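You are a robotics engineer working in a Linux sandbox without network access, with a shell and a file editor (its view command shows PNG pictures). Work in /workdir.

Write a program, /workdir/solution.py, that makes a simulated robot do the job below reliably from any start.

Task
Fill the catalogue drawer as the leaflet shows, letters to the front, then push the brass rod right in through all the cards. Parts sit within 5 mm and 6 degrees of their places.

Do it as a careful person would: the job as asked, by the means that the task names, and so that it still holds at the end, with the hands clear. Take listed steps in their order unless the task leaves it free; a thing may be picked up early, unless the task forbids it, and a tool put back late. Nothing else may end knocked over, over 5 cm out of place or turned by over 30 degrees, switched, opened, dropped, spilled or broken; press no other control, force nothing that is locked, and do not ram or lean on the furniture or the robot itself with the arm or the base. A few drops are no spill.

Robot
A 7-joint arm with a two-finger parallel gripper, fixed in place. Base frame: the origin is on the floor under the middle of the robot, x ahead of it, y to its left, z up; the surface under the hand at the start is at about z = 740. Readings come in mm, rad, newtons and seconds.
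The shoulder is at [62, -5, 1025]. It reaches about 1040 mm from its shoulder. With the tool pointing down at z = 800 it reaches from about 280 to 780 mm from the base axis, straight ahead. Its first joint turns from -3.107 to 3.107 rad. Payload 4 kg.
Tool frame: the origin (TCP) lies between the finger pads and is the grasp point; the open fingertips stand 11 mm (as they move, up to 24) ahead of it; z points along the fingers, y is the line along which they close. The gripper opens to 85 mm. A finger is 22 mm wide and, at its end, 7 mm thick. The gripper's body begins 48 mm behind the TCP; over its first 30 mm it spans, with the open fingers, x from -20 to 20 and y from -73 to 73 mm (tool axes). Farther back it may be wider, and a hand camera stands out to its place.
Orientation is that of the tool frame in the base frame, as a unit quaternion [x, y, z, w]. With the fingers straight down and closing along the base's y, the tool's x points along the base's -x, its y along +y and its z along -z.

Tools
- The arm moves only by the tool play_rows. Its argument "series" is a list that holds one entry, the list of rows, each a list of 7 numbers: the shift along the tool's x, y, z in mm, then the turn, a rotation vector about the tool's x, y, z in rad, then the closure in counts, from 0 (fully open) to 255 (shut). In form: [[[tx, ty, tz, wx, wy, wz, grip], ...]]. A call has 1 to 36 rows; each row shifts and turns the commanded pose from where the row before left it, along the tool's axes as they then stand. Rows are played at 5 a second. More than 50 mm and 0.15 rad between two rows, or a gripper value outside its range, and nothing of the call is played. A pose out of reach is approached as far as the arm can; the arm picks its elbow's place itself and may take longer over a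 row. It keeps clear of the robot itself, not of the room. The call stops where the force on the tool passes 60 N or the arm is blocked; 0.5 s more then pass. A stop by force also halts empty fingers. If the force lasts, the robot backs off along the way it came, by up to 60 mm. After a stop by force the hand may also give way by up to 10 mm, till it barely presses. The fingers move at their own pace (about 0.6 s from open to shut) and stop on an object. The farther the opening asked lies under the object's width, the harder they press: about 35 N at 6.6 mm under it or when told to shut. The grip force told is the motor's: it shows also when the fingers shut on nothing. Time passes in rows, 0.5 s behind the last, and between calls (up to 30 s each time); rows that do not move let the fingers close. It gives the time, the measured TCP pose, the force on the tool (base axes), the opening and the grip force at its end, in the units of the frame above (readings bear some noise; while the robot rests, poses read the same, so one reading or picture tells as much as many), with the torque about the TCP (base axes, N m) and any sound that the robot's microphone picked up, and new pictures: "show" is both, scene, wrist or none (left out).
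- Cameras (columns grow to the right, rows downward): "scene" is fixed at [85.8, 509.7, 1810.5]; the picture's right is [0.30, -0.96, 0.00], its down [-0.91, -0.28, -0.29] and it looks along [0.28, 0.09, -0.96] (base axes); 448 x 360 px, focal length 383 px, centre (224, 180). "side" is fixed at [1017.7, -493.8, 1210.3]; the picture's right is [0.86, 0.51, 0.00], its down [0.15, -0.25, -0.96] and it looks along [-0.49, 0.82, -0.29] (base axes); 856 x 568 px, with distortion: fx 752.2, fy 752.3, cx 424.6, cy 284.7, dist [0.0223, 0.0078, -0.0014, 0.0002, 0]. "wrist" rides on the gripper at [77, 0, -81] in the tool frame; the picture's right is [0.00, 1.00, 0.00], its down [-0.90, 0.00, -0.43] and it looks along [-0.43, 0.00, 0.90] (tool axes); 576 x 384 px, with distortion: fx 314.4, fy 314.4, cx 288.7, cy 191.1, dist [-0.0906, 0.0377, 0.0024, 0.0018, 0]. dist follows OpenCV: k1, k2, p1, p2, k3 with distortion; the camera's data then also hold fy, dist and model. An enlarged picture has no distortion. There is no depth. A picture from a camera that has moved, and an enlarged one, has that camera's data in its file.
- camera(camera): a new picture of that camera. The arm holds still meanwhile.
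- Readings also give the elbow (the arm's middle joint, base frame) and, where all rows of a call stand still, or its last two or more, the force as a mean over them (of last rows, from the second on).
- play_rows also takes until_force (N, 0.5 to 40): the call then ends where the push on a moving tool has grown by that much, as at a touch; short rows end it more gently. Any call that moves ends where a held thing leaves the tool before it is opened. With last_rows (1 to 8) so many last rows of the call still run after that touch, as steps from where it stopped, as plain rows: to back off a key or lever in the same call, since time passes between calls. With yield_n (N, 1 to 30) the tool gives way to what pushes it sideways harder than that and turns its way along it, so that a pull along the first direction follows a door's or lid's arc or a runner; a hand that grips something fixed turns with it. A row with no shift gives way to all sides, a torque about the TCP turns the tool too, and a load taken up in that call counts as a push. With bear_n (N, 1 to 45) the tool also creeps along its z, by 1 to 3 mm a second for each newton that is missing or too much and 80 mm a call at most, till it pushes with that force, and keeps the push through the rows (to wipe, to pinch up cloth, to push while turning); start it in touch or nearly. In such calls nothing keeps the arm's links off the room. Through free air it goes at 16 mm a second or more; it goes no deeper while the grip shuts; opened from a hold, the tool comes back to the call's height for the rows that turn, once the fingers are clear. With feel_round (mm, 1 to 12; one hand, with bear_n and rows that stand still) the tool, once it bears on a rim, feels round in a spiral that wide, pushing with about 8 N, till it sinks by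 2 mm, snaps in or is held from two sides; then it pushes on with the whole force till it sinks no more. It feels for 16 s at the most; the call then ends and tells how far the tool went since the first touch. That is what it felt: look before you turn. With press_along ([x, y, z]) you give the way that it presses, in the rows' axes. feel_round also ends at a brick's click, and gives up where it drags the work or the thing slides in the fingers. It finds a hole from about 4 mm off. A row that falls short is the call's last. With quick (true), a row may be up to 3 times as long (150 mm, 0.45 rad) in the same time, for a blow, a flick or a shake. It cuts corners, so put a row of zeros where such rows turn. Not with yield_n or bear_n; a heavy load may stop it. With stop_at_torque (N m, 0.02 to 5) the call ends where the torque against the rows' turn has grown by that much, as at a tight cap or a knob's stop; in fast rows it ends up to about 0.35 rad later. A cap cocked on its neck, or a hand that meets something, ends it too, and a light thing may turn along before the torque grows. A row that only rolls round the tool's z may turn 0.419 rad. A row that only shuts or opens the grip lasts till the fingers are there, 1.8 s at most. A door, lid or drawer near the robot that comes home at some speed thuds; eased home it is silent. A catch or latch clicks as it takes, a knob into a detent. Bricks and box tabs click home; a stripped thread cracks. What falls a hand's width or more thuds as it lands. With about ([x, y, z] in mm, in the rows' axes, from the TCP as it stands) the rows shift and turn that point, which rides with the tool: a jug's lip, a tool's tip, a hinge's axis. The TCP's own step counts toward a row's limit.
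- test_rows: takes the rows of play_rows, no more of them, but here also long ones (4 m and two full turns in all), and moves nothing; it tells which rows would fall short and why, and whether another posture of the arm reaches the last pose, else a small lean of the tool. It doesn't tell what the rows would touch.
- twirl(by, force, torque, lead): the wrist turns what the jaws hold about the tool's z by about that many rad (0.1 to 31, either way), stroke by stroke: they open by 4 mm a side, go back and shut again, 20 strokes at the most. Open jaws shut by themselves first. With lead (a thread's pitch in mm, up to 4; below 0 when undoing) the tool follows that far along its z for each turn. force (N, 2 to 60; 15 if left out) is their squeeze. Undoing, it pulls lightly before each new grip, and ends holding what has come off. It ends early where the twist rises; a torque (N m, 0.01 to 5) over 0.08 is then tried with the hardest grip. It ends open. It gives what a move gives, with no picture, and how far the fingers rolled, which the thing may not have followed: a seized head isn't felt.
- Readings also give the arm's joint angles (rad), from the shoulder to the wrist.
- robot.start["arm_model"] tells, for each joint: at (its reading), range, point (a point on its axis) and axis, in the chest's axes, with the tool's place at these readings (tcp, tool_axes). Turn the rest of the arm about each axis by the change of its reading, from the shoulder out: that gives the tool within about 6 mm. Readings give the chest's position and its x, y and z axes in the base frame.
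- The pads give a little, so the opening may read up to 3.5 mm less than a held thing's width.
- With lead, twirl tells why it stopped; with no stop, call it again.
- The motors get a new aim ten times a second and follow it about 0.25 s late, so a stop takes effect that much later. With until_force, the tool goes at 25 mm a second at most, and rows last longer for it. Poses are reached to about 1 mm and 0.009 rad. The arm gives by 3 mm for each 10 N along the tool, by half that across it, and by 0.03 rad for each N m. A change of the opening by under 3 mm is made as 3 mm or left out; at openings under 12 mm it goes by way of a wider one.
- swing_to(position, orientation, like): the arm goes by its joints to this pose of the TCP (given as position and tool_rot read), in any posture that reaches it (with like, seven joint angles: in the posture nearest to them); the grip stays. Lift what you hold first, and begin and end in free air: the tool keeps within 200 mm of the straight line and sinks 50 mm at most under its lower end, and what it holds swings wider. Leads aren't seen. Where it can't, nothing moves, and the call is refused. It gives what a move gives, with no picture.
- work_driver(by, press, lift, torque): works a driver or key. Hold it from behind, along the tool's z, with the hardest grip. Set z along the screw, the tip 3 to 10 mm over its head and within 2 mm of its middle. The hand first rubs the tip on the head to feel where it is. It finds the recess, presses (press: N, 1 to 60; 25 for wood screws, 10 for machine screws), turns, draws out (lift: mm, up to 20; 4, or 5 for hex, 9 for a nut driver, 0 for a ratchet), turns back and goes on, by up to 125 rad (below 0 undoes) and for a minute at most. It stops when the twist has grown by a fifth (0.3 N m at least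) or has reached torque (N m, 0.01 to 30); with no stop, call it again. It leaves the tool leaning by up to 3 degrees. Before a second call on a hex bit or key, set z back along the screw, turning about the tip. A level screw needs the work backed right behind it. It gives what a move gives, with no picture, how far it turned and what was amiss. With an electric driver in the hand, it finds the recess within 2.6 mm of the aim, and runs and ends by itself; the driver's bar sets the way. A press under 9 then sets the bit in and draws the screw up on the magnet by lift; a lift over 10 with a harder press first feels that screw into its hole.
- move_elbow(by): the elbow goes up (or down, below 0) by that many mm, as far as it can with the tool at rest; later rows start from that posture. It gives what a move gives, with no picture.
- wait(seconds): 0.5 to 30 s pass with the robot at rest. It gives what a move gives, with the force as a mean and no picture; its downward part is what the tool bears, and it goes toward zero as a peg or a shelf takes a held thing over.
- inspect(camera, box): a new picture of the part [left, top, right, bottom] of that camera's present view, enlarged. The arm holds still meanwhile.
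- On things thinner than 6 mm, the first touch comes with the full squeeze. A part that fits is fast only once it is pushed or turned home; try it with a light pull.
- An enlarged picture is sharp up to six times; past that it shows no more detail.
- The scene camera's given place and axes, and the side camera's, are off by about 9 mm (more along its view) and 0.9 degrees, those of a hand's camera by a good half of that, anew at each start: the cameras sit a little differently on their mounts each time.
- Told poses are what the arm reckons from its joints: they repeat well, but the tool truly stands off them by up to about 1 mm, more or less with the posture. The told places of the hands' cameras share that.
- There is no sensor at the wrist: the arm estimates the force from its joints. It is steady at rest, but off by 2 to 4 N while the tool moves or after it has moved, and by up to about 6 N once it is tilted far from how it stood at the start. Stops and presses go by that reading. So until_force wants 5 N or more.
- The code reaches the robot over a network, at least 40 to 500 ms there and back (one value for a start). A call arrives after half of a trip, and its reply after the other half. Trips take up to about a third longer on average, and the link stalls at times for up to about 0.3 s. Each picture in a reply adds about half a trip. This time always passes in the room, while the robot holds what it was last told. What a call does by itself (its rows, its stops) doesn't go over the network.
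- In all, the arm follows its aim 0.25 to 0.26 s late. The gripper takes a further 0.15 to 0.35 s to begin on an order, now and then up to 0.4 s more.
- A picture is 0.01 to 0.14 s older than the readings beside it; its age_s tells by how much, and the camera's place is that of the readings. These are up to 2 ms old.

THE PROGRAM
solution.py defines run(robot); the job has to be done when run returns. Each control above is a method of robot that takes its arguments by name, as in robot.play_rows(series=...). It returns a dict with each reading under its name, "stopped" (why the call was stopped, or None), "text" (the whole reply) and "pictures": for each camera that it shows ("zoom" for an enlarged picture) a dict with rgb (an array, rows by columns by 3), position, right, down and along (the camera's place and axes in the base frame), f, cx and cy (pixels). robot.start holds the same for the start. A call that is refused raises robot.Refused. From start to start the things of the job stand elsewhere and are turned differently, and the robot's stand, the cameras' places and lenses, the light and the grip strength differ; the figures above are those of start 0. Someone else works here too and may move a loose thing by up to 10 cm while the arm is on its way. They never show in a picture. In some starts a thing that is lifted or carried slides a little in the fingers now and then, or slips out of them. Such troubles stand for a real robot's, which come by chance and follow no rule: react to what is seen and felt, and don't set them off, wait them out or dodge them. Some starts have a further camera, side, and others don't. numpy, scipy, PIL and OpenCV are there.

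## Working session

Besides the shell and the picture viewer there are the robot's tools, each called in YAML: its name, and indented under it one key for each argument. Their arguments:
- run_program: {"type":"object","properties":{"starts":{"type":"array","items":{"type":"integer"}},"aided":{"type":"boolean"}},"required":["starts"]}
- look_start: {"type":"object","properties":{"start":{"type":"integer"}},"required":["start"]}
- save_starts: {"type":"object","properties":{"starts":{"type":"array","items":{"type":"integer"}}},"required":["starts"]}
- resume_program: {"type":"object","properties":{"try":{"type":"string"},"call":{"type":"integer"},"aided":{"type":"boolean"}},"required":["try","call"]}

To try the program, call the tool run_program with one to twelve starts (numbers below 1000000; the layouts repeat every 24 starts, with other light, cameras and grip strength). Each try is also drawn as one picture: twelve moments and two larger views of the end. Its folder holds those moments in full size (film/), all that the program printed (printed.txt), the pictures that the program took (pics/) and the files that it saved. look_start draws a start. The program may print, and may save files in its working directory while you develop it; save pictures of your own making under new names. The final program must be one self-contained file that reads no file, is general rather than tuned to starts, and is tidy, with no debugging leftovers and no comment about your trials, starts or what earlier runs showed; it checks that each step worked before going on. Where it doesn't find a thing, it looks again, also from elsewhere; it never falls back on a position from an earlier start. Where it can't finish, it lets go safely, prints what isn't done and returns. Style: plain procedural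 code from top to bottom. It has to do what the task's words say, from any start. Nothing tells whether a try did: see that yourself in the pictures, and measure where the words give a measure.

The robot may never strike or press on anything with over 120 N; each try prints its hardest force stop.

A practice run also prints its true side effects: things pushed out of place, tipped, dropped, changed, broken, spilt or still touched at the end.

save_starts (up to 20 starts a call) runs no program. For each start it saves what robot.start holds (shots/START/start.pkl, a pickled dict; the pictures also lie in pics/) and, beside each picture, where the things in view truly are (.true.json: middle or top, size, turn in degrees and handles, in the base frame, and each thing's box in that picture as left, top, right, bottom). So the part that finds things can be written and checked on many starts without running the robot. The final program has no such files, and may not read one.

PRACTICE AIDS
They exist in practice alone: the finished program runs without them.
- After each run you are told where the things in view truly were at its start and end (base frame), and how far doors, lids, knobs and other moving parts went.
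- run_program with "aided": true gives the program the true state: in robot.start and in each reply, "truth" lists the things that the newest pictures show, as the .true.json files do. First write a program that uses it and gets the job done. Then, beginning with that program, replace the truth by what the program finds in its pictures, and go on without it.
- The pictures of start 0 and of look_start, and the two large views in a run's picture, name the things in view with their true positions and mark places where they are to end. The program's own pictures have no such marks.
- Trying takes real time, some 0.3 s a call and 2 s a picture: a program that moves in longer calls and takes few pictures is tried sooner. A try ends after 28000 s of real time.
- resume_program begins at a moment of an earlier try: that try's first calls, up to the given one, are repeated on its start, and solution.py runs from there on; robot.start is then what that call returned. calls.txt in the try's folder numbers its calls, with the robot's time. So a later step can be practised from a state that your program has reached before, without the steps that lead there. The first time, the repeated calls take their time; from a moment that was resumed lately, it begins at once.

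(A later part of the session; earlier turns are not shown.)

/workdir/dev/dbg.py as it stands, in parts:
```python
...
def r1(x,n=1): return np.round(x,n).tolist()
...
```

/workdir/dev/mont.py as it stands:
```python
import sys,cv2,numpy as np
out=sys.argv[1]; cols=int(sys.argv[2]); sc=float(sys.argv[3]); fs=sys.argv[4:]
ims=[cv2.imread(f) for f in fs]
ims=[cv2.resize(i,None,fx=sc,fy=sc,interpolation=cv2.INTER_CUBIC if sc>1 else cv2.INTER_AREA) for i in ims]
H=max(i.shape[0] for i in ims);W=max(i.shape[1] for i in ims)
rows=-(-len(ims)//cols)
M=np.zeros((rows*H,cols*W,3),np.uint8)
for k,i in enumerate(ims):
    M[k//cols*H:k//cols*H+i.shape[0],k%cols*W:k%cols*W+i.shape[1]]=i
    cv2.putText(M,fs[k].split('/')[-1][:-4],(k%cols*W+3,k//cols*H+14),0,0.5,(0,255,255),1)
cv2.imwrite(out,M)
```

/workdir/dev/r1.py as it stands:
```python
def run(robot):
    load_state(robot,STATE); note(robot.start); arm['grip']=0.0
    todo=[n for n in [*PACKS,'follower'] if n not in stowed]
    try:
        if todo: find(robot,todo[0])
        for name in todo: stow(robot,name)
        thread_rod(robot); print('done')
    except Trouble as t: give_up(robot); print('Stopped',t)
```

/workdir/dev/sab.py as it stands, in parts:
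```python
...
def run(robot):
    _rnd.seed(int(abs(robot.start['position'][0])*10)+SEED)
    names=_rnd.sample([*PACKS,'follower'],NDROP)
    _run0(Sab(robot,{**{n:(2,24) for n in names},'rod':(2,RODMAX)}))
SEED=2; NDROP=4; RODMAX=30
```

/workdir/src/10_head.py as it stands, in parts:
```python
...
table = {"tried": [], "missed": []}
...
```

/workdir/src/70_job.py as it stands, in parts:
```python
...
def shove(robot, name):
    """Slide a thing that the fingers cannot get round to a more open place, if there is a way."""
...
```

```bash
cd /workdir && grep -v "there" runs/031_start77/log.txt | head -40 | cut -c1-150; grep -n " 58[0-9]\.[0-9] s" runs/028_start78/calls.txt; ./mkr 028_start78 rod dev/r1.py
```

```text
[3]   near blue 0.2 ([226.0, 544.0, 740.0], -57.0)
[3]   near best blue 0.64 ([268.0, 571.0, 769.0], [0.0, 0.87, 0.5])
[3]   grip blue cost 6.1 17.9 inf open 85.0 lean 48.3 rest ([339.0, 621.0, 802.0], [0.5, -0.9, 0.0])
[5]   NOT taken blue 85.1
[8]   near blue 0.15 ([225.0, 543.0, 740.0], -57.0)
[8]   near best blue 0.67 ([267.0, 570.0, 769.0], [0.0, 0.87, 0.5])
[8]   grip blue cost 6.1 17.9 inf open 85.0 lean 48.4 rest ([339.0, 621.0, 802.0], [0.5, -0.9, 0.0])
[10]   NOT taken blue 79.6
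[10]    move short None ([-3.3, -1.6, 6.7], [1.1, -0.3, 0.5]) [-1.2, -1.5, -1.5] [0.8, 1.08, -0.07, 1.14, -0.77, 1.33, 1.46]
[13]   near blue 0.1 ([224.0, 543.0, 740.0], -58.0)
[13]   near best blue 0.65 ([266.0, 570.0, 769.0], [0.0, 0.87, 0.5])
[13]   grip blue cost 4.3 26.3 inf open 85.0 lean 31.3 rest ([398.0, 659.0, 751.0], [-0.9, -0.5, 0.0])
[15]   took blue 74.4 ([-1.7, 1.1, -9.6], [1.1, -0.0, -0.4])
[15]    move short None ([1.6, -1.3, 8.5], [-1.2, 0.1, 0.2]) [-0.1, -0.8, -3.0] [1.04, 1.16, -0.02, 0.76, -0.37, 1.61, -2.03]
[16]   in hand blue 0.29 ([0.0, -8.7, 0.1], [-0.1, -0.1, 0.9])
[16]    move short stopped in row 7: the force on the tool changed by as much as was asked; the commanded pose now lies on the row's line, as far alon
[16]   set down blue [367.6, 639.1, 771.4] 538.8
[16]   grip blue cost 2.0 17.5 inf open 85.0 lean 35.0 rest ([398.0, 659.0, 802.0], [0.5, -0.9, 0.0])
[18]   took blue 73.9 ([-0.5, 0.3, -1.2], [-0.0, -0.2, 0.0])
[19]   in hand blue 0.6 ([-3.6, -3.2, 0.2], [-0.0, 0.0, 1.0])
[19]   set down blue [405.5, 621.1, 814.6] 589.9
[19]   grip blue cost 2.3 7.1 inf open 50.0 lean 45.0 rest ([351.0, 649.0, 740.0], [0.0, 0.0, 1.0])
[21]   took blue 21.6 ([0.1, -0.1, 0.1], [-0.2, 0.1, 0.0])
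[22]   in hand blue 0.7 ([0.9, -0.4, 0.1], [-0.0, -0.6, -0.1])
[22]   set down blue [353.8, 639.1, 810.6] 646.8
[22]   grip blue cost 0.2 0.1 0.1 open 50.0 lean 5.0 rest None
[24]   took blue 21.6 ([0.5, 0.0, -1.1], [0.2, 0.0, -0.2])
[25]   in hand blue 0.7 ([-0.7, -0.0, -0.2], [0.0, 0.1, 0.0])
[26]   in hand blue 0.73 ([0.8, -0.2, 0.1], [0.0, -0.1, -0.0])
[26]   lowered blue True ([1.9, 15.0, 29.2], [0.1, -0.1, 0.1]) [0.7, 1.5, -4.2]
[27]   stands blue True ([-0.9, 18.0, -0.0], [-0.0, -0.0, 0.4])
[28]   stands blue True ([-0.7, -0.4, -0.0], [-0.0, -0.0, 0.1])
[28]   grip pink cost 0.0 0.0 0.0 open 50.0 lean 0.0 rest None
[30]   took pink 21.6 ([0.6, -0.4, 0.2], [-0.3, -0.0, -0.1])
[31]   in hand pink 0.76 ([0.2, -0.5, 0.1], [0.0, -0.0, 0.0])
[32]   in hand pink 0.56 ([0.1, -0.6, 0.1], [0.0, -0.0, 0.0])
[32]   lowered pink True ([1.3, 37.1, 29.9], [0.1, -0.1, -0.1]) [-0.1, -0.2, -1.3]
[33]   stands pink True ([-0.7, 18.8, -0.0], [-0.0, -0.0, -0.2])
[34]   stands pink True ([-1.0, -0.3, -0.0], [0.0, -0.0, -0.1])
[34]   grip grey cost 0.0 0.1 0.1 open 50.0 lean 0.0 rest None
262:262 582.1 s swing_to
263:263 583.1 s play_rows
264:264 583.4 s inspect
265:265 585.9 s play_rows
266:266 587.4 s play_rows
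267:267 589.4 s play_rows
```

resume_program:
  try: "028_start78"
  call: 264

```text
start 78: the program ran to its end; ended at 810 s after 95 calls; force stops 0; side effects: none; picture: runs/032_start78/film.png
truly, at the start (base frame, mm): catalogue drawer middle [345.0, 427.0, 789.0], turned -45.0 degrees; red card pack middle [438.0, 231.0, 797.0], turned -34.0 degrees; yellow card pack middle [50.0, 476.0, 797.0], turned -46.0 degrees; green card pack middle [480.0, 293.0, 797.0], turned -34.0 degrees; blue card pack middle [157.0, 581.0, 797.0], turned -46.0 degrees; pink card pack middle [396.0, 168.0, 797.0], turned -34.0 degrees; grey card pack middle [103.0, 528.0, 797.0], turned -46.0 degrees; follower block middle [-38.0, 529.0, 802.0], turned 39.0 degrees; brass rod middle [565.0, 194.0, 768.0], turned -34.0 degrees; card and rod board middle [471.0, 208.0, 756.0], turned -34.0 degrees
truly, at the end (base frame, mm): catalogue drawer middle [326.0, 434.0, 789.0], turned -62.0 degrees; red card pack middle [264.0, 402.0, 793.0], turned -62.0 degrees; yellow card pack middle [283.0, 412.0, 793.0], turned -62.0 degrees; green card pack middle [303.0, 423.0, 793.0], turned -62.0 degrees; blue card pack middle [322.0, 433.0, 793.0], turned -62.0 degrees; pink card pack middle [342.0, 444.0, 793.0], turned -62.0 degrees; grey card pack middle [361.0, 454.0, 793.0], turned -62.0 degrees; follower block middle [388.0, 467.0, 798.0], turned -62.0 degrees; brass rod middle [313.0, 428.0, 758.0], turned -62.0 degrees; card board middle [76.0, 557.0, 755.0], turned -46.0 degrees; card and rod board middle [471.0, 208.0, 756.0], turned -34.0 degrees; catalogue leaflet middle [545.0, 599.0, 873.0], turned -28.0 degrees
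done
```

```bash
cd /workdir && cat runs/032_start78/log.txt | cut -c1-170; grep -c . runs/032_start78/trace.txt; awk '{if ($3>25||$3<-25) print}' runs/032_start78/trace.txt | cut -c1-150; ls runs/032_start78/ov*; python dev/mont.py pics/a.png 2 0.9 runs/032_start78/ov*rod_in*.png
```

```text
[0] slide back 20
[1]   there drawer [0.82, 0.81] (0.85, 237, 12.0) ([-0.3, -3.1, 0.0], [0.0, 0.0, 0.3])
[6]   wide rod False [(0.38, [563.0, 197.0, 768.0]), (0.17, [-133.0, 788.0, 768.0]), (-0.06, [588.0, 175.0, 768.0])]
[9]   near rod 0.63 ([566.0, 197.0, 768.0], -34.0)
[9]   near best rod 0.63 ([566.0, 197.0, 768.0], [-0.0, -0.0, 1.0])
[10]   there rod [0.57, 0.61] (0.72, 70, 1.0) ([-0.3, 0.4, 0.0], [-0.0, 0.0, 0.0])
[11]   there rod [0.78, 0.78] (0.91, 69, 12.0) ([0.7, -1.5, -0.0], [-0.0, 0.0, -0.1])
[11]   took rod 4.8 ([-0.5, 0.2, -0.5], [0.0, 0.2, -0.2])
[12]   there drawer [0.84, 0.84] (0.93, 116, 12.0) ([-0.1, -0.2, -0.0], [0.0, 0.0, -0.1])
[15]   shaft [[-1.0, -1.0, -1.0, -1.0, -1.0, -1.1, -1.0, -1.0, -1.0, -1.0, -1.0, -1.0, -1.0, -1.0, -1.0], [41.8, 45.0, 48.0, 50.9, 53.8, 56.8, 61.8, 64.9, 67.9, 70.9, 74.
[15]   rod tip [-1.0, 0.0] [0.0, 0.0]
[15]   rod entry 0 -2.9
[15]   rod at 30 0.9
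[15]   rod at 48 0.0
[15]   rod at 66 -1.2
[16]   there drawer [0.83, 0.83] (0.9, 136, 12.0) ([0.2, 0.0, -0.0], [0.0, 0.0, -0.1])
[16]   rod depth 66.0 [0.42642669]
[16]   rod pushed 91.2 2.6
[16]   rod pushed 116.4 0.8
[16]   rod pushed 141.6 3.5
[17]   there drawer [0.84, 0.84] (0.89, 211, 12.0) ([-0.3, 0.1, -0.0], [0.0, 0.0, 0.1])
[17]   rod depth 142.0 [0.51785293]
[17]   rod pushed 167.0 2.6
[17]   rod pushed 192.0 6.4
[18]   there drawer [0.84, 0.84] (0.89, 213, 12.0) ([0.3, 0.0, -0.0], [0.0, 0.0, 0.1])
[18]   rod depth 189.5 [0.52432705]
78
runs/032_start78/ov001_rod_high.png
runs/032_start78/ov002_rod_in.png
runs/032_start78/ov003_rod_in.png
runs/032_start78/ov004_rod_in.png
```

View /workdir/pics/a.png

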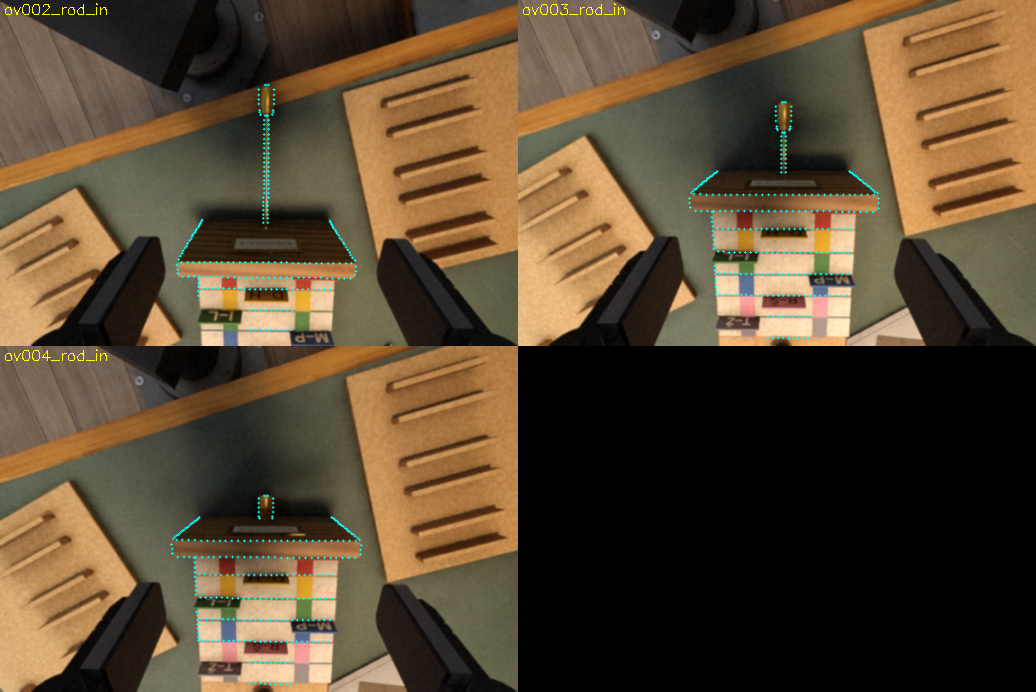

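```bash
cd /workdir && tail -32 runs/032_start78/trace.txt | cut -c1-130; grep -n "def rod_depth" -A12 solution.py
```

```text
709.0 sw 0 st 380 q [1.28, 0.51, 0.03, 2.09, 0.26, 0.43, -1.0] p [218.0, 378.0, 818.0] w 28.1 F [-1.9, -1.1, -0.9]  
711.1 sw 1 st 412 q [1.24, 0.33, -0.03, 1.98, 0.2, 0.71, -0.92] p [218.0, 378.0, 905.0] w 28.1 F [-1.8, -1.1, 0.9]  
712.9 sw 2 st 431 q [1.22, 0.28, -0.04, 1.92, 0.18, 0.83, -0.88] p [218.0, 378.0, 940.0] w 85.1 F [1.1, -0.3, -0.2]  
724.5 sw 3 st 494 q [1.05, 0.4, -0.09, 1.68, -0.11, 1.24, 2.53] p [185.0, 361.0, 957.0] w 85.1 F [1.8, -2.2, 0.0]  
725.5 sw 3 st 494 q [1.05, 0.4, -0.09, 1.68, -0.11, 1.24, 2.53] p [185.0, 361.0, 957.0] w 85.1 F [1.8, -2.2, 0.1]  
727.9 sw 3 st 495 q [1.08, 0.4, -0.06, 1.68, -0.12, 1.25, 2.55] p [185.0, 361.0, 957.0] w 0.0 F [2.0, -1.2, 0.4]  
739.2 sw 1 st 377 q [1.53, 0.13, 0.02, 2.1, 0.06, 0.88, -1.06] p [91.0, 311.0, 940.0] w 0.0 F [0.6, -0.7, 0.2]  
740.4 sw 1 st 345 q [1.52, 0.25, 0.01, 2.21, 0.07, 0.66, -1.08] p [90.0, 310.0, 880.0] w 0.0 F [-0.6, -0.3, 1.1]  
742.1 sw 1 st 315 q [1.52, 0.45, 0.02, 2.3, 0.09, 0.37, -1.11] p [90.0, 310.0, 805.0] w 0.0 F [0.8, -0.8, 0.5]  
744.4 sw 0 st 308 q [1.54, 0.56, 0.04, 2.33, 0.1, 0.23, -1.11] p [91.0, 311.0, 770.0] w 0.0 F [1.2, 0.0, 1.9]  
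747.0 sw 1 st 326 q [1.43, 0.57, 0.01, 2.27, 0.12, 0.27, -1.04] p [120.0, 326.0, 770.0] w 0.0 F [-1.3, -0.9, 3.4]  
749.2 sw 1 st 341 q [1.36, 0.59, -0.0, 2.22, 0.13, 0.31, -0.99] p [142.0, 338.0, 770.0] w 0.0 F [0.7, -0.8, 3.8]  
751.4 sw 2 st 359 q [1.3, 0.61, -0.01, 2.16, 0.13, 0.35, -0.94] p [164.0, 350.0, 769.0] w 0.0 F [-1.5, -2.4, 0.8]  
752.6 sw 1 st 349 q [1.34, 0.59, -0.0, 2.19, 0.13, 0.32, -0.97] p [152.0, 343.0, 769.0] w 0.0 F [-0.3, -0.1, 2.6]  
754.4 sw 3 st 381 q [1.27, 0.33, -0.09, 2.08, 0.11, 0.7, -0.94] p [152.0, 343.0, 881.0] w 0.0 F [1.8, -2.4, 0.1]  
755.4 sw 3 st 392 q [1.26, 0.28, -0.1, 2.05, 0.1, 0.78, -0.93] p [151.0, 343.0, 905.0] w 0.0 F [1.2, -1.5, -1.7]  
756.9 sw 2 st 410 q [1.25, 0.22, -0.11, 1.99, 0.08, 0.9, -0.91] p [151.0, 343.0, 940.0] w 85.1 F [0.0, -1.2, 0.3]  
768.0 sw 3 st 538 q [1.01, 0.5, -0.05, 1.51, -0.11, 1.32, 2.61] p [238.0, 389.0, 957.0] w 85.1 F [2.2, -1.1, -0.6]  
769.0 sw 3 st 538 q [1.01, 0.5, -0.05, 1.51, -0.11, 1.32, 2.61] p [238.0, 389.0, 957.0] w 85.1 F [2.2, -1.1, -0.6]  
771.4 sw 3 st 538 q [1.02, 0.5, -0.05, 1.51, -0.1, 1.32, 2.6] p [238.0, 389.0, 957.0] w 0.0 F [3.7, -1.3, -1.1]  
782.4 sw 1 st 416 q [1.31, 0.23, -0.02, 1.97, 0.05, 0.91, -0.86] p [158.0, 347.0, 940.0] w 0.0 F [3.3, -1.3, 2.7]  
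783.5 sw 1 st 387 q [1.31, 0.34, -0.02, 2.07, 0.07, 0.71, -0.88] p [158.0, 346.0, 879.0] w 0.0 F [2.4, 0.7, 2.2]  
785.1 sw 1 st 360 q [1.33, 0.51, 0.0, 2.16, 0.09, 0.44, -0.92] p [158.0, 347.0, 804.0] w 0.0 F [0.5, -0.3, 0.2]  
787.3 sw 0 st 352 q [1.34, 0.6, 0.02, 2.18, 0.1, 0.33, -0.93] p [158.0, 346.0, 770.0] w 0.0 F [1.1, 0.2, 1.6]  
789.9 sw 1 st 375 q [1.26, 0.62, 0.0, 2.1, 0.1, 0.38, -0.87] p [187.0, 362.0, 770.0] w 0.0 F [-1.1, -1.1, 2.0]  
792.1 sw 2 st 392 q [1.21, 0.64, -0.01, 2.05, 0.11, 0.42, -0.83] p [207.0, 372.0, 770.0] w 0.0 F [-5.3, -1.3, 1.3]  
793.3 sw 1 st 382 q [1.24, 0.63, -0.0, 2.08, 0.11, 0.39, -0.85] p [197.0, 367.0, 769.0] w 0.0 F [-0.3, 0.9, 0.2]  
795.1 sw 2 st 412 q [1.21, 0.39, -0.04, 1.98, 0.08, 0.73, -0.81] p [197.0, 367.0, 880.0] w 0.0 F [-0.1, -0.9, 0.4]  
796.1 sw 2 st 423 q [1.2, 0.34, -0.04, 1.94, 0.07, 0.81, -0.8] p [197.0, 368.0, 906.0] w 0.0 F [1.5, -1.8, -0.6]  
797.6 sw 2 st 439 q [1.2, 0.29, -0.05, 1.88, 0.06, 0.92, -0.79] p [197.0, 367.0, 940.0] w 84.9 F [-0.1, -0.2, -0.9]  
808.3 sw 3 st 539 q [1.0, 0.51, -0.07, 1.51, -0.1, 1.32, 2.59] p [238.0, 389.0, 957.0] w 84.9 F [3.1, 0.5, 1.4]  
809.3 sw 3 st 539 q [1.0, 0.51, -0.07, 1.51, -0.1, 1.32, 2.59] p [238.0, 389.0, 957.0] w 84.9 F [3.0, 0.5, 1.5]  
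1831:def rod_depth(robot, expected):
1832-    """Look at the drawer's front: how far the rod is in, or None if it does not stick in the hole."""
1833-    target = np.array([0, FRONT_OUT - min(60, ROD_HOME - expected), 30])
1834-    hand = viewpoint(target, -90, -12, 290)
1835-    if abs(posture(chain(things["drawer"], hand))[0]) > 95:
1836-        hand = viewpoint(target, 90, 12, 290)
1837-    picture = view_drawer(robot, hand, 85)
1838-    scene = {**things, "rod": chain(things["drawer"], rod_at(expected))}
1839-    slide_to_knob([picture], scene, np.arange(10, ROD_HOME + 3, 0.5) - expected)
1840-    overlay(picture, scene, 'rod_in', 1)  #dbg
1841-    depth = local(things["drawer"], scene["rod"][1])[1] + ROD_HALF - FRONT_OUT
1842-    log('  rod depth', r1(depth), knob_contrast(picture, scene, [0]))  #dbg
1843-    return depth if colour_error([picture], "rod", scene) < 4 else None
```

```bash
cd /workdir
sed -i 's/^SEED=.*/SEED=3; NDROP=3; RODMAX=40/; s/{n:(2,24) for n in names}/{n:(4,14) for n in names}/' dev/sab.py && ./mk dev/dbg.py dev/sab.py
```

```text
(no output)
```

run_program:
  starts: [82,83,84,85,86,87,88,89,90,91,92,93]
  aided: true

```text
start 82: the program ran to its end; ended at 1050 s after 379 calls; force stops 0; side effects: none; picture: runs/033_start82/film.png
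truly, at the start (base frame, mm): catalogue drawer middle [715.0, 103.0, 789.0], turned -95.0 degrees; red card pack middle [552.0, -84.0, 797.0], turned -87.0 degrees; yellow card pack middle [479.0, 327.0, 797.0], turned -86.0 degrees; green card pack middle [627.0, -81.0, 797.0], turned -87.0 degrees; blue card pack middle [629.0, 338.0, 797.0], turned -86.0 degrees; pink card pack middle [478.0, -88.0, 797.0], turned -87.0 degrees; grey card pack middle [554.0, 333.0, 797.0], turned -86.0 degrees; follower block middle [486.0, 487.0, 802.0], turned 131.0 degrees; brass rod middle [599.0, -208.0, 768.0], turned -87.0 degrees; card board middle [551.0, 373.0, 755.0], turned -86.0 degrees
truly, at the end (base frame, mm): catalogue drawer middle [607.0, 122.0, 789.0], turned -94.0 degrees; red card pack middle [538.0, 128.0, 793.0], turned -94.0 degrees; yellow card pack middle [560.0, 126.0, 793.0], turned -94.0 degrees; green card pack middle [582.0, 124.0, 793.0], turned -94.0 degrees; blue card pack middle [604.0, 122.0, 793.0], turned -94.0 degrees; pink card pack middle [502.0, 189.0, 785.0], turned 74.0 degrees; grey card pack middle [554.0, 335.0, 797.0], turned -86.0 degrees; follower block middle [486.0, 490.0, 802.0], turned 130.0 degrees; brass rod middle [599.0, -208.0, 768.0], turned -87.0 degrees; card board middle [551.0, 376.0, 755.0], turned -86.0 degrees; card and rod board middle [554.0, -124.0, 756.0], turned -87.0 degrees
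Stopped: the pink could not be put in its place. Not in place: pink, grey, follower, rod

start 83: the program ran to its end; ended at 1645 s after 639 calls; force stops 0; side effects: none; picture: runs/033_start83/film.png
truly, at the start (base frame, mm): catalogue drawer middle [486.0, 577.0, 789.0], turned -49.0 degrees; red card pack middle [523.0, 325.0, 797.0], turned -36.0 degrees; yellow card pack middle [176.0, 591.0, 797.0], turned -46.0 degrees; green card pack middle [567.0, 386.0, 797.0], turned -36.0 degrees; blue card pack middle [284.0, 696.0, 797.0], turned -46.0 degrees; pink card pack middle [479.0, 264.0, 797.0], turned -36.0 degrees; grey card pack middle [230.0, 643.0, 797.0], turned -46.0 degrees; follower block middle [45.0, 791.0, 755.0], turned 26.0 degrees; brass rod middle [649.0, 284.0, 768.0], turned -36.0 degrees; card and rod board middle [556.0, 302.0, 756.0], turned -36.0 degrees
truly, at the end (base frame, mm): catalogue drawer middle [459.0, 578.0, 789.0], turned -48.0 degrees; red card pack middle [407.0, 532.0, 793.0], turned -48.0 degrees; yellow card pack middle [423.0, 546.0, 793.0], turned -48.0 degrees; green card pack middle [440.0, 561.0, 793.0], turned -48.0 degrees; blue card pack middle [456.0, 576.0, 793.0], turned -48.0 degrees; pink card pack middle [472.0, 591.0, 793.0], turned -48.0 degrees; grey card pack middle [489.0, 606.0, 793.0], turned -47.0 degrees; follower block middle [510.0, 622.0, 798.0], turned -47.0 degrees; brass rod middle [590.0, 332.0, 757.0], turned -33.0 degrees; card and rod board middle [555.0, 302.0, 756.0], turned -36.0 degrees; catalogue leaflet middle [684.0, 689.0, 873.0], turned -46.0 degrees
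[107]   NOT taken rod 25.5
[112]   NOT taken rod 26.5
[117]   NOT taken rod 26.5
[122]   NOT taken rod 26.0
[127]   NOT taken rod 26.0
Stopped: the rod could not be pushed home. Not in place: rod

start 84: the program ran to its end; ended at 1308 s after 591 calls; force stops 0; side effects: none; picture: runs/033_start84/film.png
truly, at the start (base frame, mm): catalogue drawer middle [390.0, 487.0, 789.0], turned 166.0 degrees; red card pack middle [515.0, 296.0, 797.0], turned -38.0 degrees; yellow card pack middle [152.0, 545.0, 797.0], turned -45.0 degrees; green card pack middle [561.0, 355.0, 797.0], turned -38.0 degrees; blue card pack middle [258.0, 651.0, 797.0], turned -45.0 degrees; pink card pack middle [468.0, 237.0, 797.0], turned -38.0 degrees; grey card pack middle [205.0, 598.0, 797.0], turned -45.0 degrees; follower block middle [96.0, 714.0, 802.0], turned 30.0 degrees; brass rod middle [638.0, 250.0, 768.0], turned -38.0 degrees; card and rod board middle [546.0, 271.0, 756.0], turned -38.0 degrees
truly, at the end (base frame, mm): catalogue drawer middle [443.0, 515.0, 789.0], turned -50.0 degrees; red card pack middle [389.0, 471.0, 793.0], turned -50.0 degrees; yellow card pack middle [406.0, 485.0, 793.0], turned -50.0 degrees; green card pack middle [422.0, 499.0, 793.0], turned -50.0 degrees; blue card pack middle [440.0, 513.0, 793.0], turned -50.0 degrees; pink card pack middle [457.0, 527.0, 793.0], turned -50.0 degrees; grey card pack middle [474.0, 542.0, 793.0], turned -50.0 degrees; follower block middle [495.0, 558.0, 798.0], turned -50.0 degrees; brass rod middle [501.0, 316.0, 775.0], turned -40.0 degrees; card and rod board middle [547.0, 271.0, 756.0], turned -38.0 degrees; catalogue leaflet middle [594.0, 708.0, 873.0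], turned -33.0 degrees
[101]   NOT taken rod 25.9
[106]   NOT taken rod 26.2
[111]   NOT taken rod 25.5
[116]   NOT taken rod 26.2
[121]   NOT taken rod 25.9
Stopped: the rod could not be pushed home. Not in place: rod

start 85: the program ran to its end; ended at 880 s after 427 calls; force stops 0; side effects: none; picture: runs/033_start85/film.png
truly, at the start (base frame, mm): catalogue drawer middle [447.0, 532.0, 789.0], turned -51.0 degrees; red card pack middle [495.0, 310.0, 797.0], turned -46.0 degrees; yellow card pack middle [124.0, 538.0, 797.0], turned -47.0 degrees; green card pack middle [548.0, 363.0, 797.0], turned -46.0 degrees; blue card pack middle [234.0, 641.0, 797.0], turned -47.0 degrees; pink card pack middle [441.0, 258.0, 797.0], turned -46.0 degrees; grey card pack middle [179.0, 590.0, 797.0], turned -47.0 degrees; follower block middle [124.0, 737.0, 802.0], turned -25.0 degrees; brass rod middle [611.0, 248.0, 768.0], turned -46.0 degrees
truly, at the end (base frame, mm): catalogue drawer middle [423.0, 537.0, 789.0], turned -47.0 degrees; red card pack middle [371.0, 490.0, 793.0], turned -47.0 degrees; yellow card pack middle [387.0, 505.0, 793.0], turned -47.0 degrees; green card pack middle [404.0, 520.0, 793.0], turned -47.0 degrees; blue card pack middle [421.0, 535.0, 793.0], turned -47.0 degrees; pink card pack middle [437.0, 550.0, 793.0], turned -47.0 degrees; grey card pack middle [453.0, 566.0, 793.0], turned -48.0 degrees; follower block middle [474.0, 582.0, 798.0], turned -48.0 degrees; brass rod middle [412.0, 527.0, 758.0], turned -47.0 degrees; card board middle [152.0, 619.0, 755.0], turned -47.0 degrees; card and rod board middle [521.0, 280.0, 756.0], turned -45.0 degrees; catalogue leaflet middle [666.0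, 645.0, 873.0], turned -41.0 degrees
The drawer is filled and the rod is home.

start 86: the program ran to its end; ended at 930 s after 273 calls; force stops 0; side effects: none; picture: runs/033_start86/film.png
truly, at the start (base frame, mm): catalogue drawer middle [476.0, 511.0, 789.0], turned 116.0 degrees; red card pack middle [569.0, 291.0, 797.0], turned -43.0 degrees; yellow card pack middle [209.0, 557.0, 797.0], turned -52.0 degrees; green card pack middle [620.0, 346.0, 797.0], turned -43.0 degrees; blue card pack middle [328.0, 649.0, 797.0], turned -52.0 degrees; pink card pack middle [519.0, 236.0, 797.0], turned -43.0 degrees; grey card pack middle [269.0, 603.0, 797.0], turned -52.0 degrees; follower block middle [127.0, 793.0, 755.0], turned 23.0 degrees; brass rod middle [689.0, 235.0, 768.0], turned -43.0 degrees; card and rod board middle [599.0, 264.0, 756.0], turned -43.0 degrees
truly, at the end (base frame, mm): catalogue drawer middle [464.0, 404.0, 789.0], turned -44.0 degrees; red card pack middle [432.0, 368.0, 809.0], turned -49.0 degrees; yellow card pack middle [209.0, 557.0, 797.0], turned -52.0 degrees; green card pack middle [620.0, 346.0, 797.0], turned -43.0 degrees; blue card pack middle [328.0, 649.0, 797.0], turned -52.0 degrees; pink card pack middle [519.0, 236.0, 797.0], turned -43.0 degrees; grey card pack middle [269.0, 603.0, 797.0], turned -52.0 degrees; follower block middle [127.0, 793.0, 755.0], turned 23.0 degrees; brass rod middle [689.0, 235.0, 768.0], turned -43.0 degrees; card and rod board middle [599.0, 263.0, 756.0], turned -43.0 degrees; card board middle [244.0, 635.0, 755.0], turned -52.0 degrees
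[21]   NOT taken red 49.6
Stopped: the red could not be put in its place. Not in place: red, yellow, green, blue, pink, grey, follower, rod

start 87: the program ran to its end; ended at 1119 s after 476 calls; force stops 0; side effects: none; picture: runs/033_start87/film.png
truly, at the start (base frame, mm): catalogue drawer middle [341.0, 584.0, 789.0], turned -49.0 degrees; red card pack middle [396.0, 337.0, 797.0], turned -45.0 degrees; yellow card pack middle [27.0, 576.0, 797.0], turned -40.0 degrees; green card pack middle [449.0, 390.0, 797.0], turned -45.0 degrees; blue card pack middle [124.0, 691.0, 797.0], turned -40.0 degrees; pink card pack middle [343.0, 284.0, 797.0], turned -45.0 degrees; grey card pack middle [75.0, 634.0, 797.0], turned -40.0 degrees; follower block middle [-22.0, 749.0, 802.0], turned -77.0 degrees; brass rod middle [513.0, 276.0, 768.0], turned -45.0 degrees; card board middle [45.0, 659.0, 755.0], turned -40.0 degrees; card and rod board middle [424.0, 308.0, 756.0], turned -45.0 degrees
truly, at the end (base frame, mm): catalogue drawer middle [311.0, 579.0, 789.0], turned -37.0 degrees; red card pack middle [268.0, 523.0, 793.0], turned -37.0 degrees; yellow card pack middle [281.0, 541.0, 793.0], turned -37.0 degrees; green card pack middle [295.0, 560.0, 793.0], turned -37.0 degrees; blue card pack middle [309.0, 577.0, 793.0], turned -37.0 degrees; pink card pack middle [322.0, 595.0, 793.0], turned -37.0 degrees; grey card pack middle [335.0, 613.0, 793.0], turned -37.0 degrees; follower block middle [352.0, 633.0, 798.0], turned -37.0 degrees; brass rod middle [302.0, 567.0, 758.0], turned -37.0 degrees; card and rod board middle [424.0, 308.0, 756.0], turned -45.0 degrees; card board middle [45.0, 659.0, 755.0],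 turned -40.0 degrees; catalogue leaflet middle [586.0, 648.0, 873.0], turned -46.0 degrees
The drawer is filled and the rod is home.

start 88: the program ran to its end; ended at 1062 s after 535 calls; force stops 0; side effects: none; picture: runs/033_start88/film.png
truly, at the start (base frame, mm): catalogue drawer middle [379.0, 581.0, 789.0], turned -43.0 degrees; red card pack middle [469.0, 336.0, 797.0], turned -46.0 degrees; yellow card pack middle [99.0, 599.0, 797.0], turned -47.0 degrees; green card pack middle [523.0, 388.0, 797.0], turned -46.0 degrees; blue card pack middle [210.0, 701.0, 797.0], turned -47.0 degrees; pink card pack middle [414.0, 284.0, 797.0], turned -46.0 degrees; grey card pack middle [154.0, 650.0, 797.0], turned -47.0 degrees; follower block middle [123.0, 813.0, 802.0], turned -108.0 degrees; brass rod middle [585.0, 273.0, 768.0], turned -46.0 degrees; card board middle [127.0, 680.0, 755.0], turned -47.0 degrees
truly, at the end (base frame, mm): catalogue drawer middle [413.0, 589.0, 789.0], turned -44.0 degrees; red card pack middle [364.0, 539.0, 793.0], turned -44.0 degrees; yellow card pack middle [380.0, 555.0, 793.0], turned -44.0 degrees; green card pack middle [396.0, 572.0, 793.0], turned -44.0 degrees; blue card pack middle [411.0, 588.0, 793.0], turned -44.0 degrees; pink card pack middle [427.0, 602.0, 793.0], turned -44.0 degrees; grey card pack middle [442.0, 619.0, 793.0], turned -44.0 degrees; follower block middle [460.0, 638.0, 798.0], turned 136.0 degrees; brass rod middle [403.0, 579.0, 758.0], turned -44.0 degrees; card and rod board middle [497.0, 307.0, 756.0], turned -46.0 degrees; card board middle [127.0, 680.0, 755.0], turned -47.0 degrees; catalogue leaflet middle [609.0, 758.0, 873.0], turned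 -61.0 degrees
The drawer is filled and the rod is home.

start 89: the program ran to its end; ended at 1367 s after 555 calls; force stops 0; side effects: none; picture: runs/033_start89/film.png
truly, at the start (base frame, mm): catalogue drawer middle [483.0, 568.0, 789.0], turned -52.0 degrees; red card pack middle [537.0, 342.0, 797.0], turned -38.0 degrees; yellow card pack middle [188.0, 568.0, 797.0], turned -41.0 degrees; green card pack middle [584.0, 400.0, 797.0], turned -38.0 degrees; blue card pack middle [285.0, 682.0, 797.0], turned -41.0 degrees; pink card pack middle [491.0, 283.0, 797.0], turned -38.0 degrees; grey card pack middle [236.0, 625.0, 797.0], turned -41.0 degrees; follower block middle [83.0, 803.0, 755.0], turned -109.0 degrees; brass rod middle [661.0, 295.0, 768.0], turned -38.0 degrees; card board middle [206.0, 651.0, 755.0], turned -41.0 degrees
truly, at the end (base frame, mm): catalogue drawer middle [469.0, 571.0, 789.0], turned -44.0 degrees; red card pack middle [420.0, 522.0, 793.0], turned -44.0 degrees; yellow card pack middle [436.0, 539.0, 793.0], turned -44.0 degrees; green card pack middle [451.0, 555.0, 793.0], turned -44.0 degrees; blue card pack middle [467.0, 571.0, 793.0], turned -44.0 degrees; pink card pack middle [482.0, 586.0, 793.0], turned -44.0 degrees; grey card pack middle [498.0, 601.0, 793.0], turned -44.0 degrees; follower block middle [516.0, 620.0, 798.0], turned 136.0 degrees; brass rod middle [459.0, 560.0, 758.0], turned -45.0 degrees; card board middle [206.0, 651.0, 755.0], turned -41.0 degrees; card and rod board middle [569.0, 317.0, 756.0], turned -38.0 degrees
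The drawer is filled and the rod is home.

start 90: the program ran to its end; ended at 1439 s after 642 calls; force stops 0; side effects: none; picture: runs/033_start90/film.png
truly, at the start (base frame, mm): catalogue drawer middle [479.0, 578.0, 789.0], turned -39.0 degrees; red card pack middle [543.0, 316.0, 797.0], turned -23.0 degrees; yellow card pack middle [187.0, 581.0, 797.0], turned -45.0 degrees; green card pack middle [572.0, 385.0, 797.0], turned -23.0 degrees; blue card pack middle [293.0, 687.0, 797.0], turned -45.0 degrees; pink card pack middle [514.0, 247.0, 797.0], turned -23.0 degrees; grey card pack middle [240.0, 634.0, 797.0], turned -45.0 degrees; follower block middle [130.0, 734.0, 802.0], turned 33.0 degrees; brass rod middle [674.0, 305.0, 768.0], turned -23.0 degrees; card and rod board middle [580.0, 301.0, 756.0], turned -23.0 degrees; card board middle [212.0, 662.0, 755.0], turned -45.0 degrees
truly, at the end (base frame, mm): catalogue drawer middle [471.0, 565.0, 789.0], turned -49.0 degrees; red card pack middle [418.0, 519.0, 793.0], turned -49.0 degrees; yellow card pack middle [435.0, 534.0, 793.0], turned -49.0 degrees; green card pack middle [453.0, 550.0, 793.0], turned -49.0 degrees; blue card pack middle [470.0, 564.0, 793.0], turned -49.0 degrees; pink card pack middle [486.0, 579.0, 793.0], turned -49.0 degrees; grey card pack middle [502.0, 594.0, 793.0], turned -49.0 degrees; follower block middle [522.0, 610.0, 798.0], turned -49.0 degrees; brass rod middle [459.0, 556.0, 758.0], turned -49.0 degrees; card board middle [212.0, 662.0, 755.0], turned -45.0 degrees; card and rod board middle [580.0, 301.0, 756.0], turned -23.0 degrees; catalogue leaflet middle [669.0, 712.0, 873.0], turned -43.0 degrees
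[51]   NOT taken yellow 50.0
[56]   NOT taken yellow 50.0
The drawer is filled and the rod is home.

start 91: the program ran to its end; ended at 927 s after 426 calls; force stops 0; side effects: none; picture: runs/033_start91/film.png
truly, at the start (base frame, mm): catalogue drawer middle [459.0, 590.0, 789.0], turned -36.0 degrees; red card pack middle [518.0, 361.0, 797.0], turned -40.0 degrees; yellow card pack middle [136.0, 612.0, 797.0], turned -47.0 degrees; green card pack middle [566.0, 419.0, 797.0], turned -40.0 degrees; blue card pack middle [246.0, 714.0, 797.0], turned -47.0 degrees; pink card pack middle [470.0, 303.0, 797.0], turned -40.0 degrees; grey card pack middle [191.0, 663.0, 797.0], turned -47.0 degrees; follower block middle [46.0, 699.0, 802.0], turned 15.0 degrees; brass rod middle [641.0, 312.0, 768.0], turned -40.0 degrees; card and rod board middle [549.0, 335.0, 756.0], turned -40.0 degrees
truly, at the end (base frame, mm): catalogue drawer middle [453.0, 593.0, 789.0], turned -46.0 degrees; red card pack middle [402.0, 546.0, 793.0], turned -46.0 degrees; yellow card pack middle [419.0, 562.0, 793.0], turned -46.0 degrees; green card pack middle [436.0, 577.0, 793.0], turned -46.0 degrees; blue card pack middle [451.0, 593.0, 793.0], turned -46.0 degrees; pink card pack middle [467.0, 609.0, 793.0], turned -46.0 degrees; grey card pack middle [484.0, 623.0, 793.0], turned -46.0 degrees; follower block middle [502.0, 641.0, 798.0], turned 134.0 degrees; brass rod middle [442.0, 584.0, 758.0], turned -46.0 degrees; card and rod board middle [549.0, 335.0, 756.0], turned -40.0 degrees; card board middle [164.0, 692.0, 755.0], turned -47.0 degrees; catalogue leaflet middle [532.0, 864.0, 873.0], turned -50.0 degrees
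The drawer is filled and the rod is home.

start 92: the program ran to its end; ended at 1177 s after 496 calls; force stops 0; side effects: none; picture: runs/033_start92/film.png
truly, at the start (base frame, mm): catalogue drawer middle [568.0, 508.0, 789.0], turned -38.0 degrees; red card pack middle [608.0, 266.0, 797.0], turned -45.0 degrees; yellow card pack middle [250.0, 516.0, 797.0], turned -41.0 degrees; green card pack middle [661.0, 319.0, 797.0], turned -45.0 degrees; blue card pack middle [349.0, 629.0, 797.0], turned -41.0 degrees; pink card pack middle [555.0, 213.0, 797.0], turned -45.0 degrees; grey card pack middle [299.0, 573.0, 797.0], turned -41.0 degrees; follower block middle [124.0, 611.0, 802.0], turned -154.0 degrees; brass rod middle [725.0, 206.0, 768.0], turned -45.0 degrees; card and rod board middle [636.0, 238.0, 756.0], turned -45.0 degrees
truly, at the end (base frame, mm): catalogue drawer middle [577.0, 488.0, 789.0], turned -57.0 degrees; red card pack middle [519.0, 451.0, 793.0], turned -57.0 degrees; yellow card pack middle [538.0, 461.0, 793.0], turned -57.0 degrees; green card pack middle [556.0, 475.0, 793.0], turned -57.0 degrees; blue card pack middle [574.0, 487.0, 793.0], turned -57.0 degrees; pink card pack middle [593.0, 499.0, 793.0], turned -57.0 degrees; grey card pack middle [612.0, 511.0, 793.0], turned -57.0 degrees; follower block middle [634.0, 524.0, 798.0], turned 123.0 degrees; brass rod middle [566.0, 480.0, 758.0], turned -57.0 degrees; card and rod board middle [636.0, 238.0, 756.0], turned -45.0 degrees; card board middle [269.0, 599.0, 755.0], turned -41.0 degrees; catalogue leaflet middle [743.0, 676.0, 873.0], turned -43.0 degrees
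The drawer is filled and the rod is home.

start 93: the program ran to its end; ended at 1139 s after 504 calls; force stops 0; side effects: cat block was dropped, not set down; cat pack was dropped, not set down; cat rod was dropped, not set down; picture: runs/033_start93/film.png
truly, at the start (base frame, mm): catalogue drawer middle [336.0, 580.0, 789.0], turned -58.0 degrees; red card pack middle [395.0, 328.0, 797.0], turned -44.0 degrees; yellow card pack middle [33.0, 581.0, 797.0], turned -45.0 degrees; green card pack middle [447.0, 382.0, 797.0], turned -44.0 degrees; blue card pack middle [138.0, 688.0, 797.0], turned -45.0 degrees; pink card pack middle [342.0, 274.0, 797.0], turned -44.0 degrees; grey card pack middle [86.0, 634.0, 797.0], turned -45.0 degrees; follower block middle [-10.0, 734.0, 767.0], turned 45.0 degrees; brass rod middle [513.0, 269.0, 768.0], turned -44.0 degrees; card and rod board middle [423.0, 300.0, 756.0], turned -44.0 degrees
truly, at the end (base frame, mm): catalogue drawer middle [343.0, 602.0, 789.0], turned -39.0 degrees; red card pack middle [298.0, 549.0, 793.0], turned -39.0 degrees; yellow card pack middle [312.0, 566.0, 793.0], turned -39.0 degrees; green card pack middle [327.0, 584.0, 793.0], turned -39.0 degrees; blue card pack middle [341.0, 601.0, 793.0], turned -39.0 degrees; pink card pack middle [355.0, 618.0, 793.0], turned -39.0 degrees; grey card pack middle [369.0, 635.0, 793.0], turned -39.0 degrees; follower block middle [386.0, 655.0, 798.0], turned 141.0 degrees; brass rod middle [333.0, 591.0, 758.0], turned -41.0 degrees; card and rod board middle [423.0, 300.0, 756.0], turned -44.0 degrees; card board middle [57.0, 662.0, 755.0], turned -45.0 degrees; catalogue leaflet middle [553.0, 737.0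, 873.0], turned -52.0 degrees
The drawer is filled and the rod is home.
```

```bash
cd /workdir; for s in 82 86; do echo == $s; tac runs/033_start$s/log.txt | sed '/SABOTAGE/q' | tac | grep -v "there\|near [a-z]* [-0-9]" | head -16 | cut -c1-170; done; for s in 83 84; do echo == $s; tac runs/033_start$s/log.txt | sed '/SABOTAGE/q' | tac | head -12 | cut -c1-200; done
```

```text
== 82
[42] ODD SABOTAGE pink [549.0, 0.0, 954.0] width 0.0 from drawer [124.0, -51.0, 214.0]
[42]    move short sabotage ([-124.4, -87.4, -19.7], [-0.2, -0.3, -4.0]) [0.1, -0.7, 1.0] [-0.04, 0.5, -0.06, 1.5, 0.04, 1.14, 1.55]
[42] ODD dropped pink [548.7, 0.2, 953.9] 403.1
[45]   near best pink 0.71 ([524.0, -19.0, 774.0], [0.34, -0.94, -0.02])
[45]   grip pink cost 2.5 17.7 inf open 85.0 lean 34.9 rest ([480.0, 136.0, 802.0], [-0.3, -1.0, 0.0])
[47]   took pink 74.1 ([-0.3, -0.2, -0.6], [-0.2, -0.1, 0.2])
[48]   in hand pink 0.38 ([-0.6, 3.1, 0.6], [0.0, 0.1, -3.1])
[48]   set down pink [481.0, 97.6, 854.7] 486.5
[48]   grip pink cost 2.8 7.8 inf open 50.0 lean 50.0 rest ([741.0, 36.0, 740.0], [0.0, 0.0, 1.0])
[50]   took pink 21.6 ([-0.2, -0.2, -0.1], [-0.2, -0.1, -0.1])
[50]    move short stopped in row 4: the held thing left the tool; the commanded pose is now the measured one ([-15.1, 0.2, 11.0], [-0.3, -0.4, -0.0]) [1.8, -2.1, -0.9] [
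[50] ODD dropped pink [464.0, 60.8, 968.1] 514.2
[53]   near best pink 0.69 ([493.0, 163.0, 740.0], [0.01, 0.0, 1.0])
[53] ODD shove pink 15.80245207944612 ([463.0, 71.0, 793.0], [0.2, 0.1, -1.0], [17.0, 62.0, 0.0])
[53]    move short stopped in row 12: the force on the tool changed by as much as was asked; the commanded pose now lies on the row's line, as far along as the tool got (
[56]   near best pink 0.68 ([501.0, 185.0, 740.0], [0.0, -0.0, 1.0])
== 86
[13] ODD SABOTAGE red [380.0, 422.0, 930.0] width 0.0 from drawer [-0.0, -33.0, 190.0]
[13]    move short sabotage ([0.2, 0.2, -0.0], [-0.1, 0.1, -0.2]) [0.4, 0.0, 0.3] [0.91, 0.61, -0.02, 1.38, 0.01, 1.14, 1.28]
[13] ODD dropped red [380.0, 421.6, 930.2] 170.4
[16]   near best red 0.74 ([369.0, 435.0, 776.0], [-0.38, 0.45, 0.81])
[16] ODD shove red 14.486561031489199 ([297.0, 493.0, 829.0], [0.0, 0.0, -1.0], [69.0, -84.0, 0.0])
[19]   near best red 0.75 ([429.0, 378.0, 776.0], [-0.35, 0.58, 0.74])
[19]   grip red cost 5.8 1.5 1.5 open 50.0 lean 38.0 rest None
[21]   NOT taken red 49.6
[24]   near best red 0.71 ([444.0, 396.0, 776.0], [-0.35, 0.6, 0.72])
[24]   grip red cost 6.0 1.5 1.5 open 50.0 lean 39.7 rest None
[29]   near best red 0.68 ([444.0, 396.0, 776.0], [-0.35, 0.6, 0.72])
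[29]   grip red cost 6.0 1.5 1.5 open 50.0 lean 39.6 rest None
[34]   near best red 0.68 ([444.0, 396.0, 777.0], [-0.35, 0.6, 0.72])
[34]   grip red cost 6.0 1.5 1.5 open 50.0 lean 39.6 rest None
[39]   near best red 0.68 ([444.0, 396.0, 776.0], [-0.35, 0.6, 0.72])
[39]   grip red cost 6.0 1.5 1.5 open 50.0 lean 39.7 rest None
== 83
[102] ODD SABOTAGE rod [558.0, 348.0, 910.0] width 0.0 from drawer [240.0, -80.0, 170.0]
[102]    move short sabotage ([79.3, 240.1, 26.1], [1.4, 0.0, -8.0]) [1.0, 0.4, -1.9] [0.59, 0.7, 0.01, 1.31, -0.07, 0.97, 0.34]
[102] ODD rod laid down False
[105]   near rod 0.11 ([586.0, 336.0, 768.0], -33.0)
[105]   near best rod 0.57 ([589.0, 334.0, 757.0], [-0.0, -0.03, 1.0])
[106]   there rod [0.58, 0.5] (0.6, 59, 1.0) ([-0.4, -1.0, -0.0], [0.0, 0.0, -0.5])
[107]   there rod [0.74, 0.74] (0.85, 83, 1.0) ([-0.4, 1.0, -0.1], [0.0, -0.0, 0.3])
[107]    move short stopped in row 9: the force on the tool changed by as much as was asked; the commanded pose now lies on the row's line, as far along as the tool got ([-0.4, -0.1, -17.0], [0.1, -0.
[107]   NOT taken rod 25.5
[110]   near rod 0.09 ([586.0, 336.0, 768.0], -34.0)
[110]   near best rod 0.61 ([589.0, 334.0, 757.0], [-0.0, -0.03, 1.0])
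[111]   there rod [0.56, 0.49] (0.59, 58, 1.0) ([-0.5, 0.3, -0.1], [0.0, -0.0, 0.1])
== 84
[96] ODD SABOTAGE rod [451.0, 352.0, 916.0] width 0.0 from drawer [131.0, -100.0, 176.0]
[96]    move short sabotage ([61.0, 130.9, 17.5], [0.7, 0.1, -4.7]) [0.6, 1.2, -1.5] [0.75, 0.52, 0.04, 1.63, -0.04, 0.82, 0.08]
[96] ODD rod laid down False
[99]   there drawer [0.9, 0.9] (0.92, 484, 12.0) ([2.2, 0.2, -0.0], [-0.0, 0.0, 0.2])
[99]   near rod 0.38 ([500.0, 315.0, 768.0], -42.0)
[99]   near best rod 0.53 ([503.0, 317.0, 774.0], [0.0, -0.03, 1.0])
[100]   there rod [0.68, 0.68] (0.79, 77, 1.0) ([-0.1, -0.1, -0.1], [0.0, 0.0, -0.2])
[101]   there rod [0.82, 0.82] (0.94, 83, 12.0) ([0.3, -3.8, -0.1], [-0.0, -0.0, 0.1])
[101]    move short stopped in row 9: the force on the tool changed by as much as was asked; the commanded pose now lies on the row's line, as far along as the tool got ([0.2, 0.3, -8.2], [-0.1, -0.3,
[101]   NOT taken rod 25.9
[104]   near rod 0.09 ([498.0, 316.0, 768.0], -42.0)
[104]   near best rod 0.52 ([503.0, 317.0, 774.0], [0.0, -0.03, 1.0])
```

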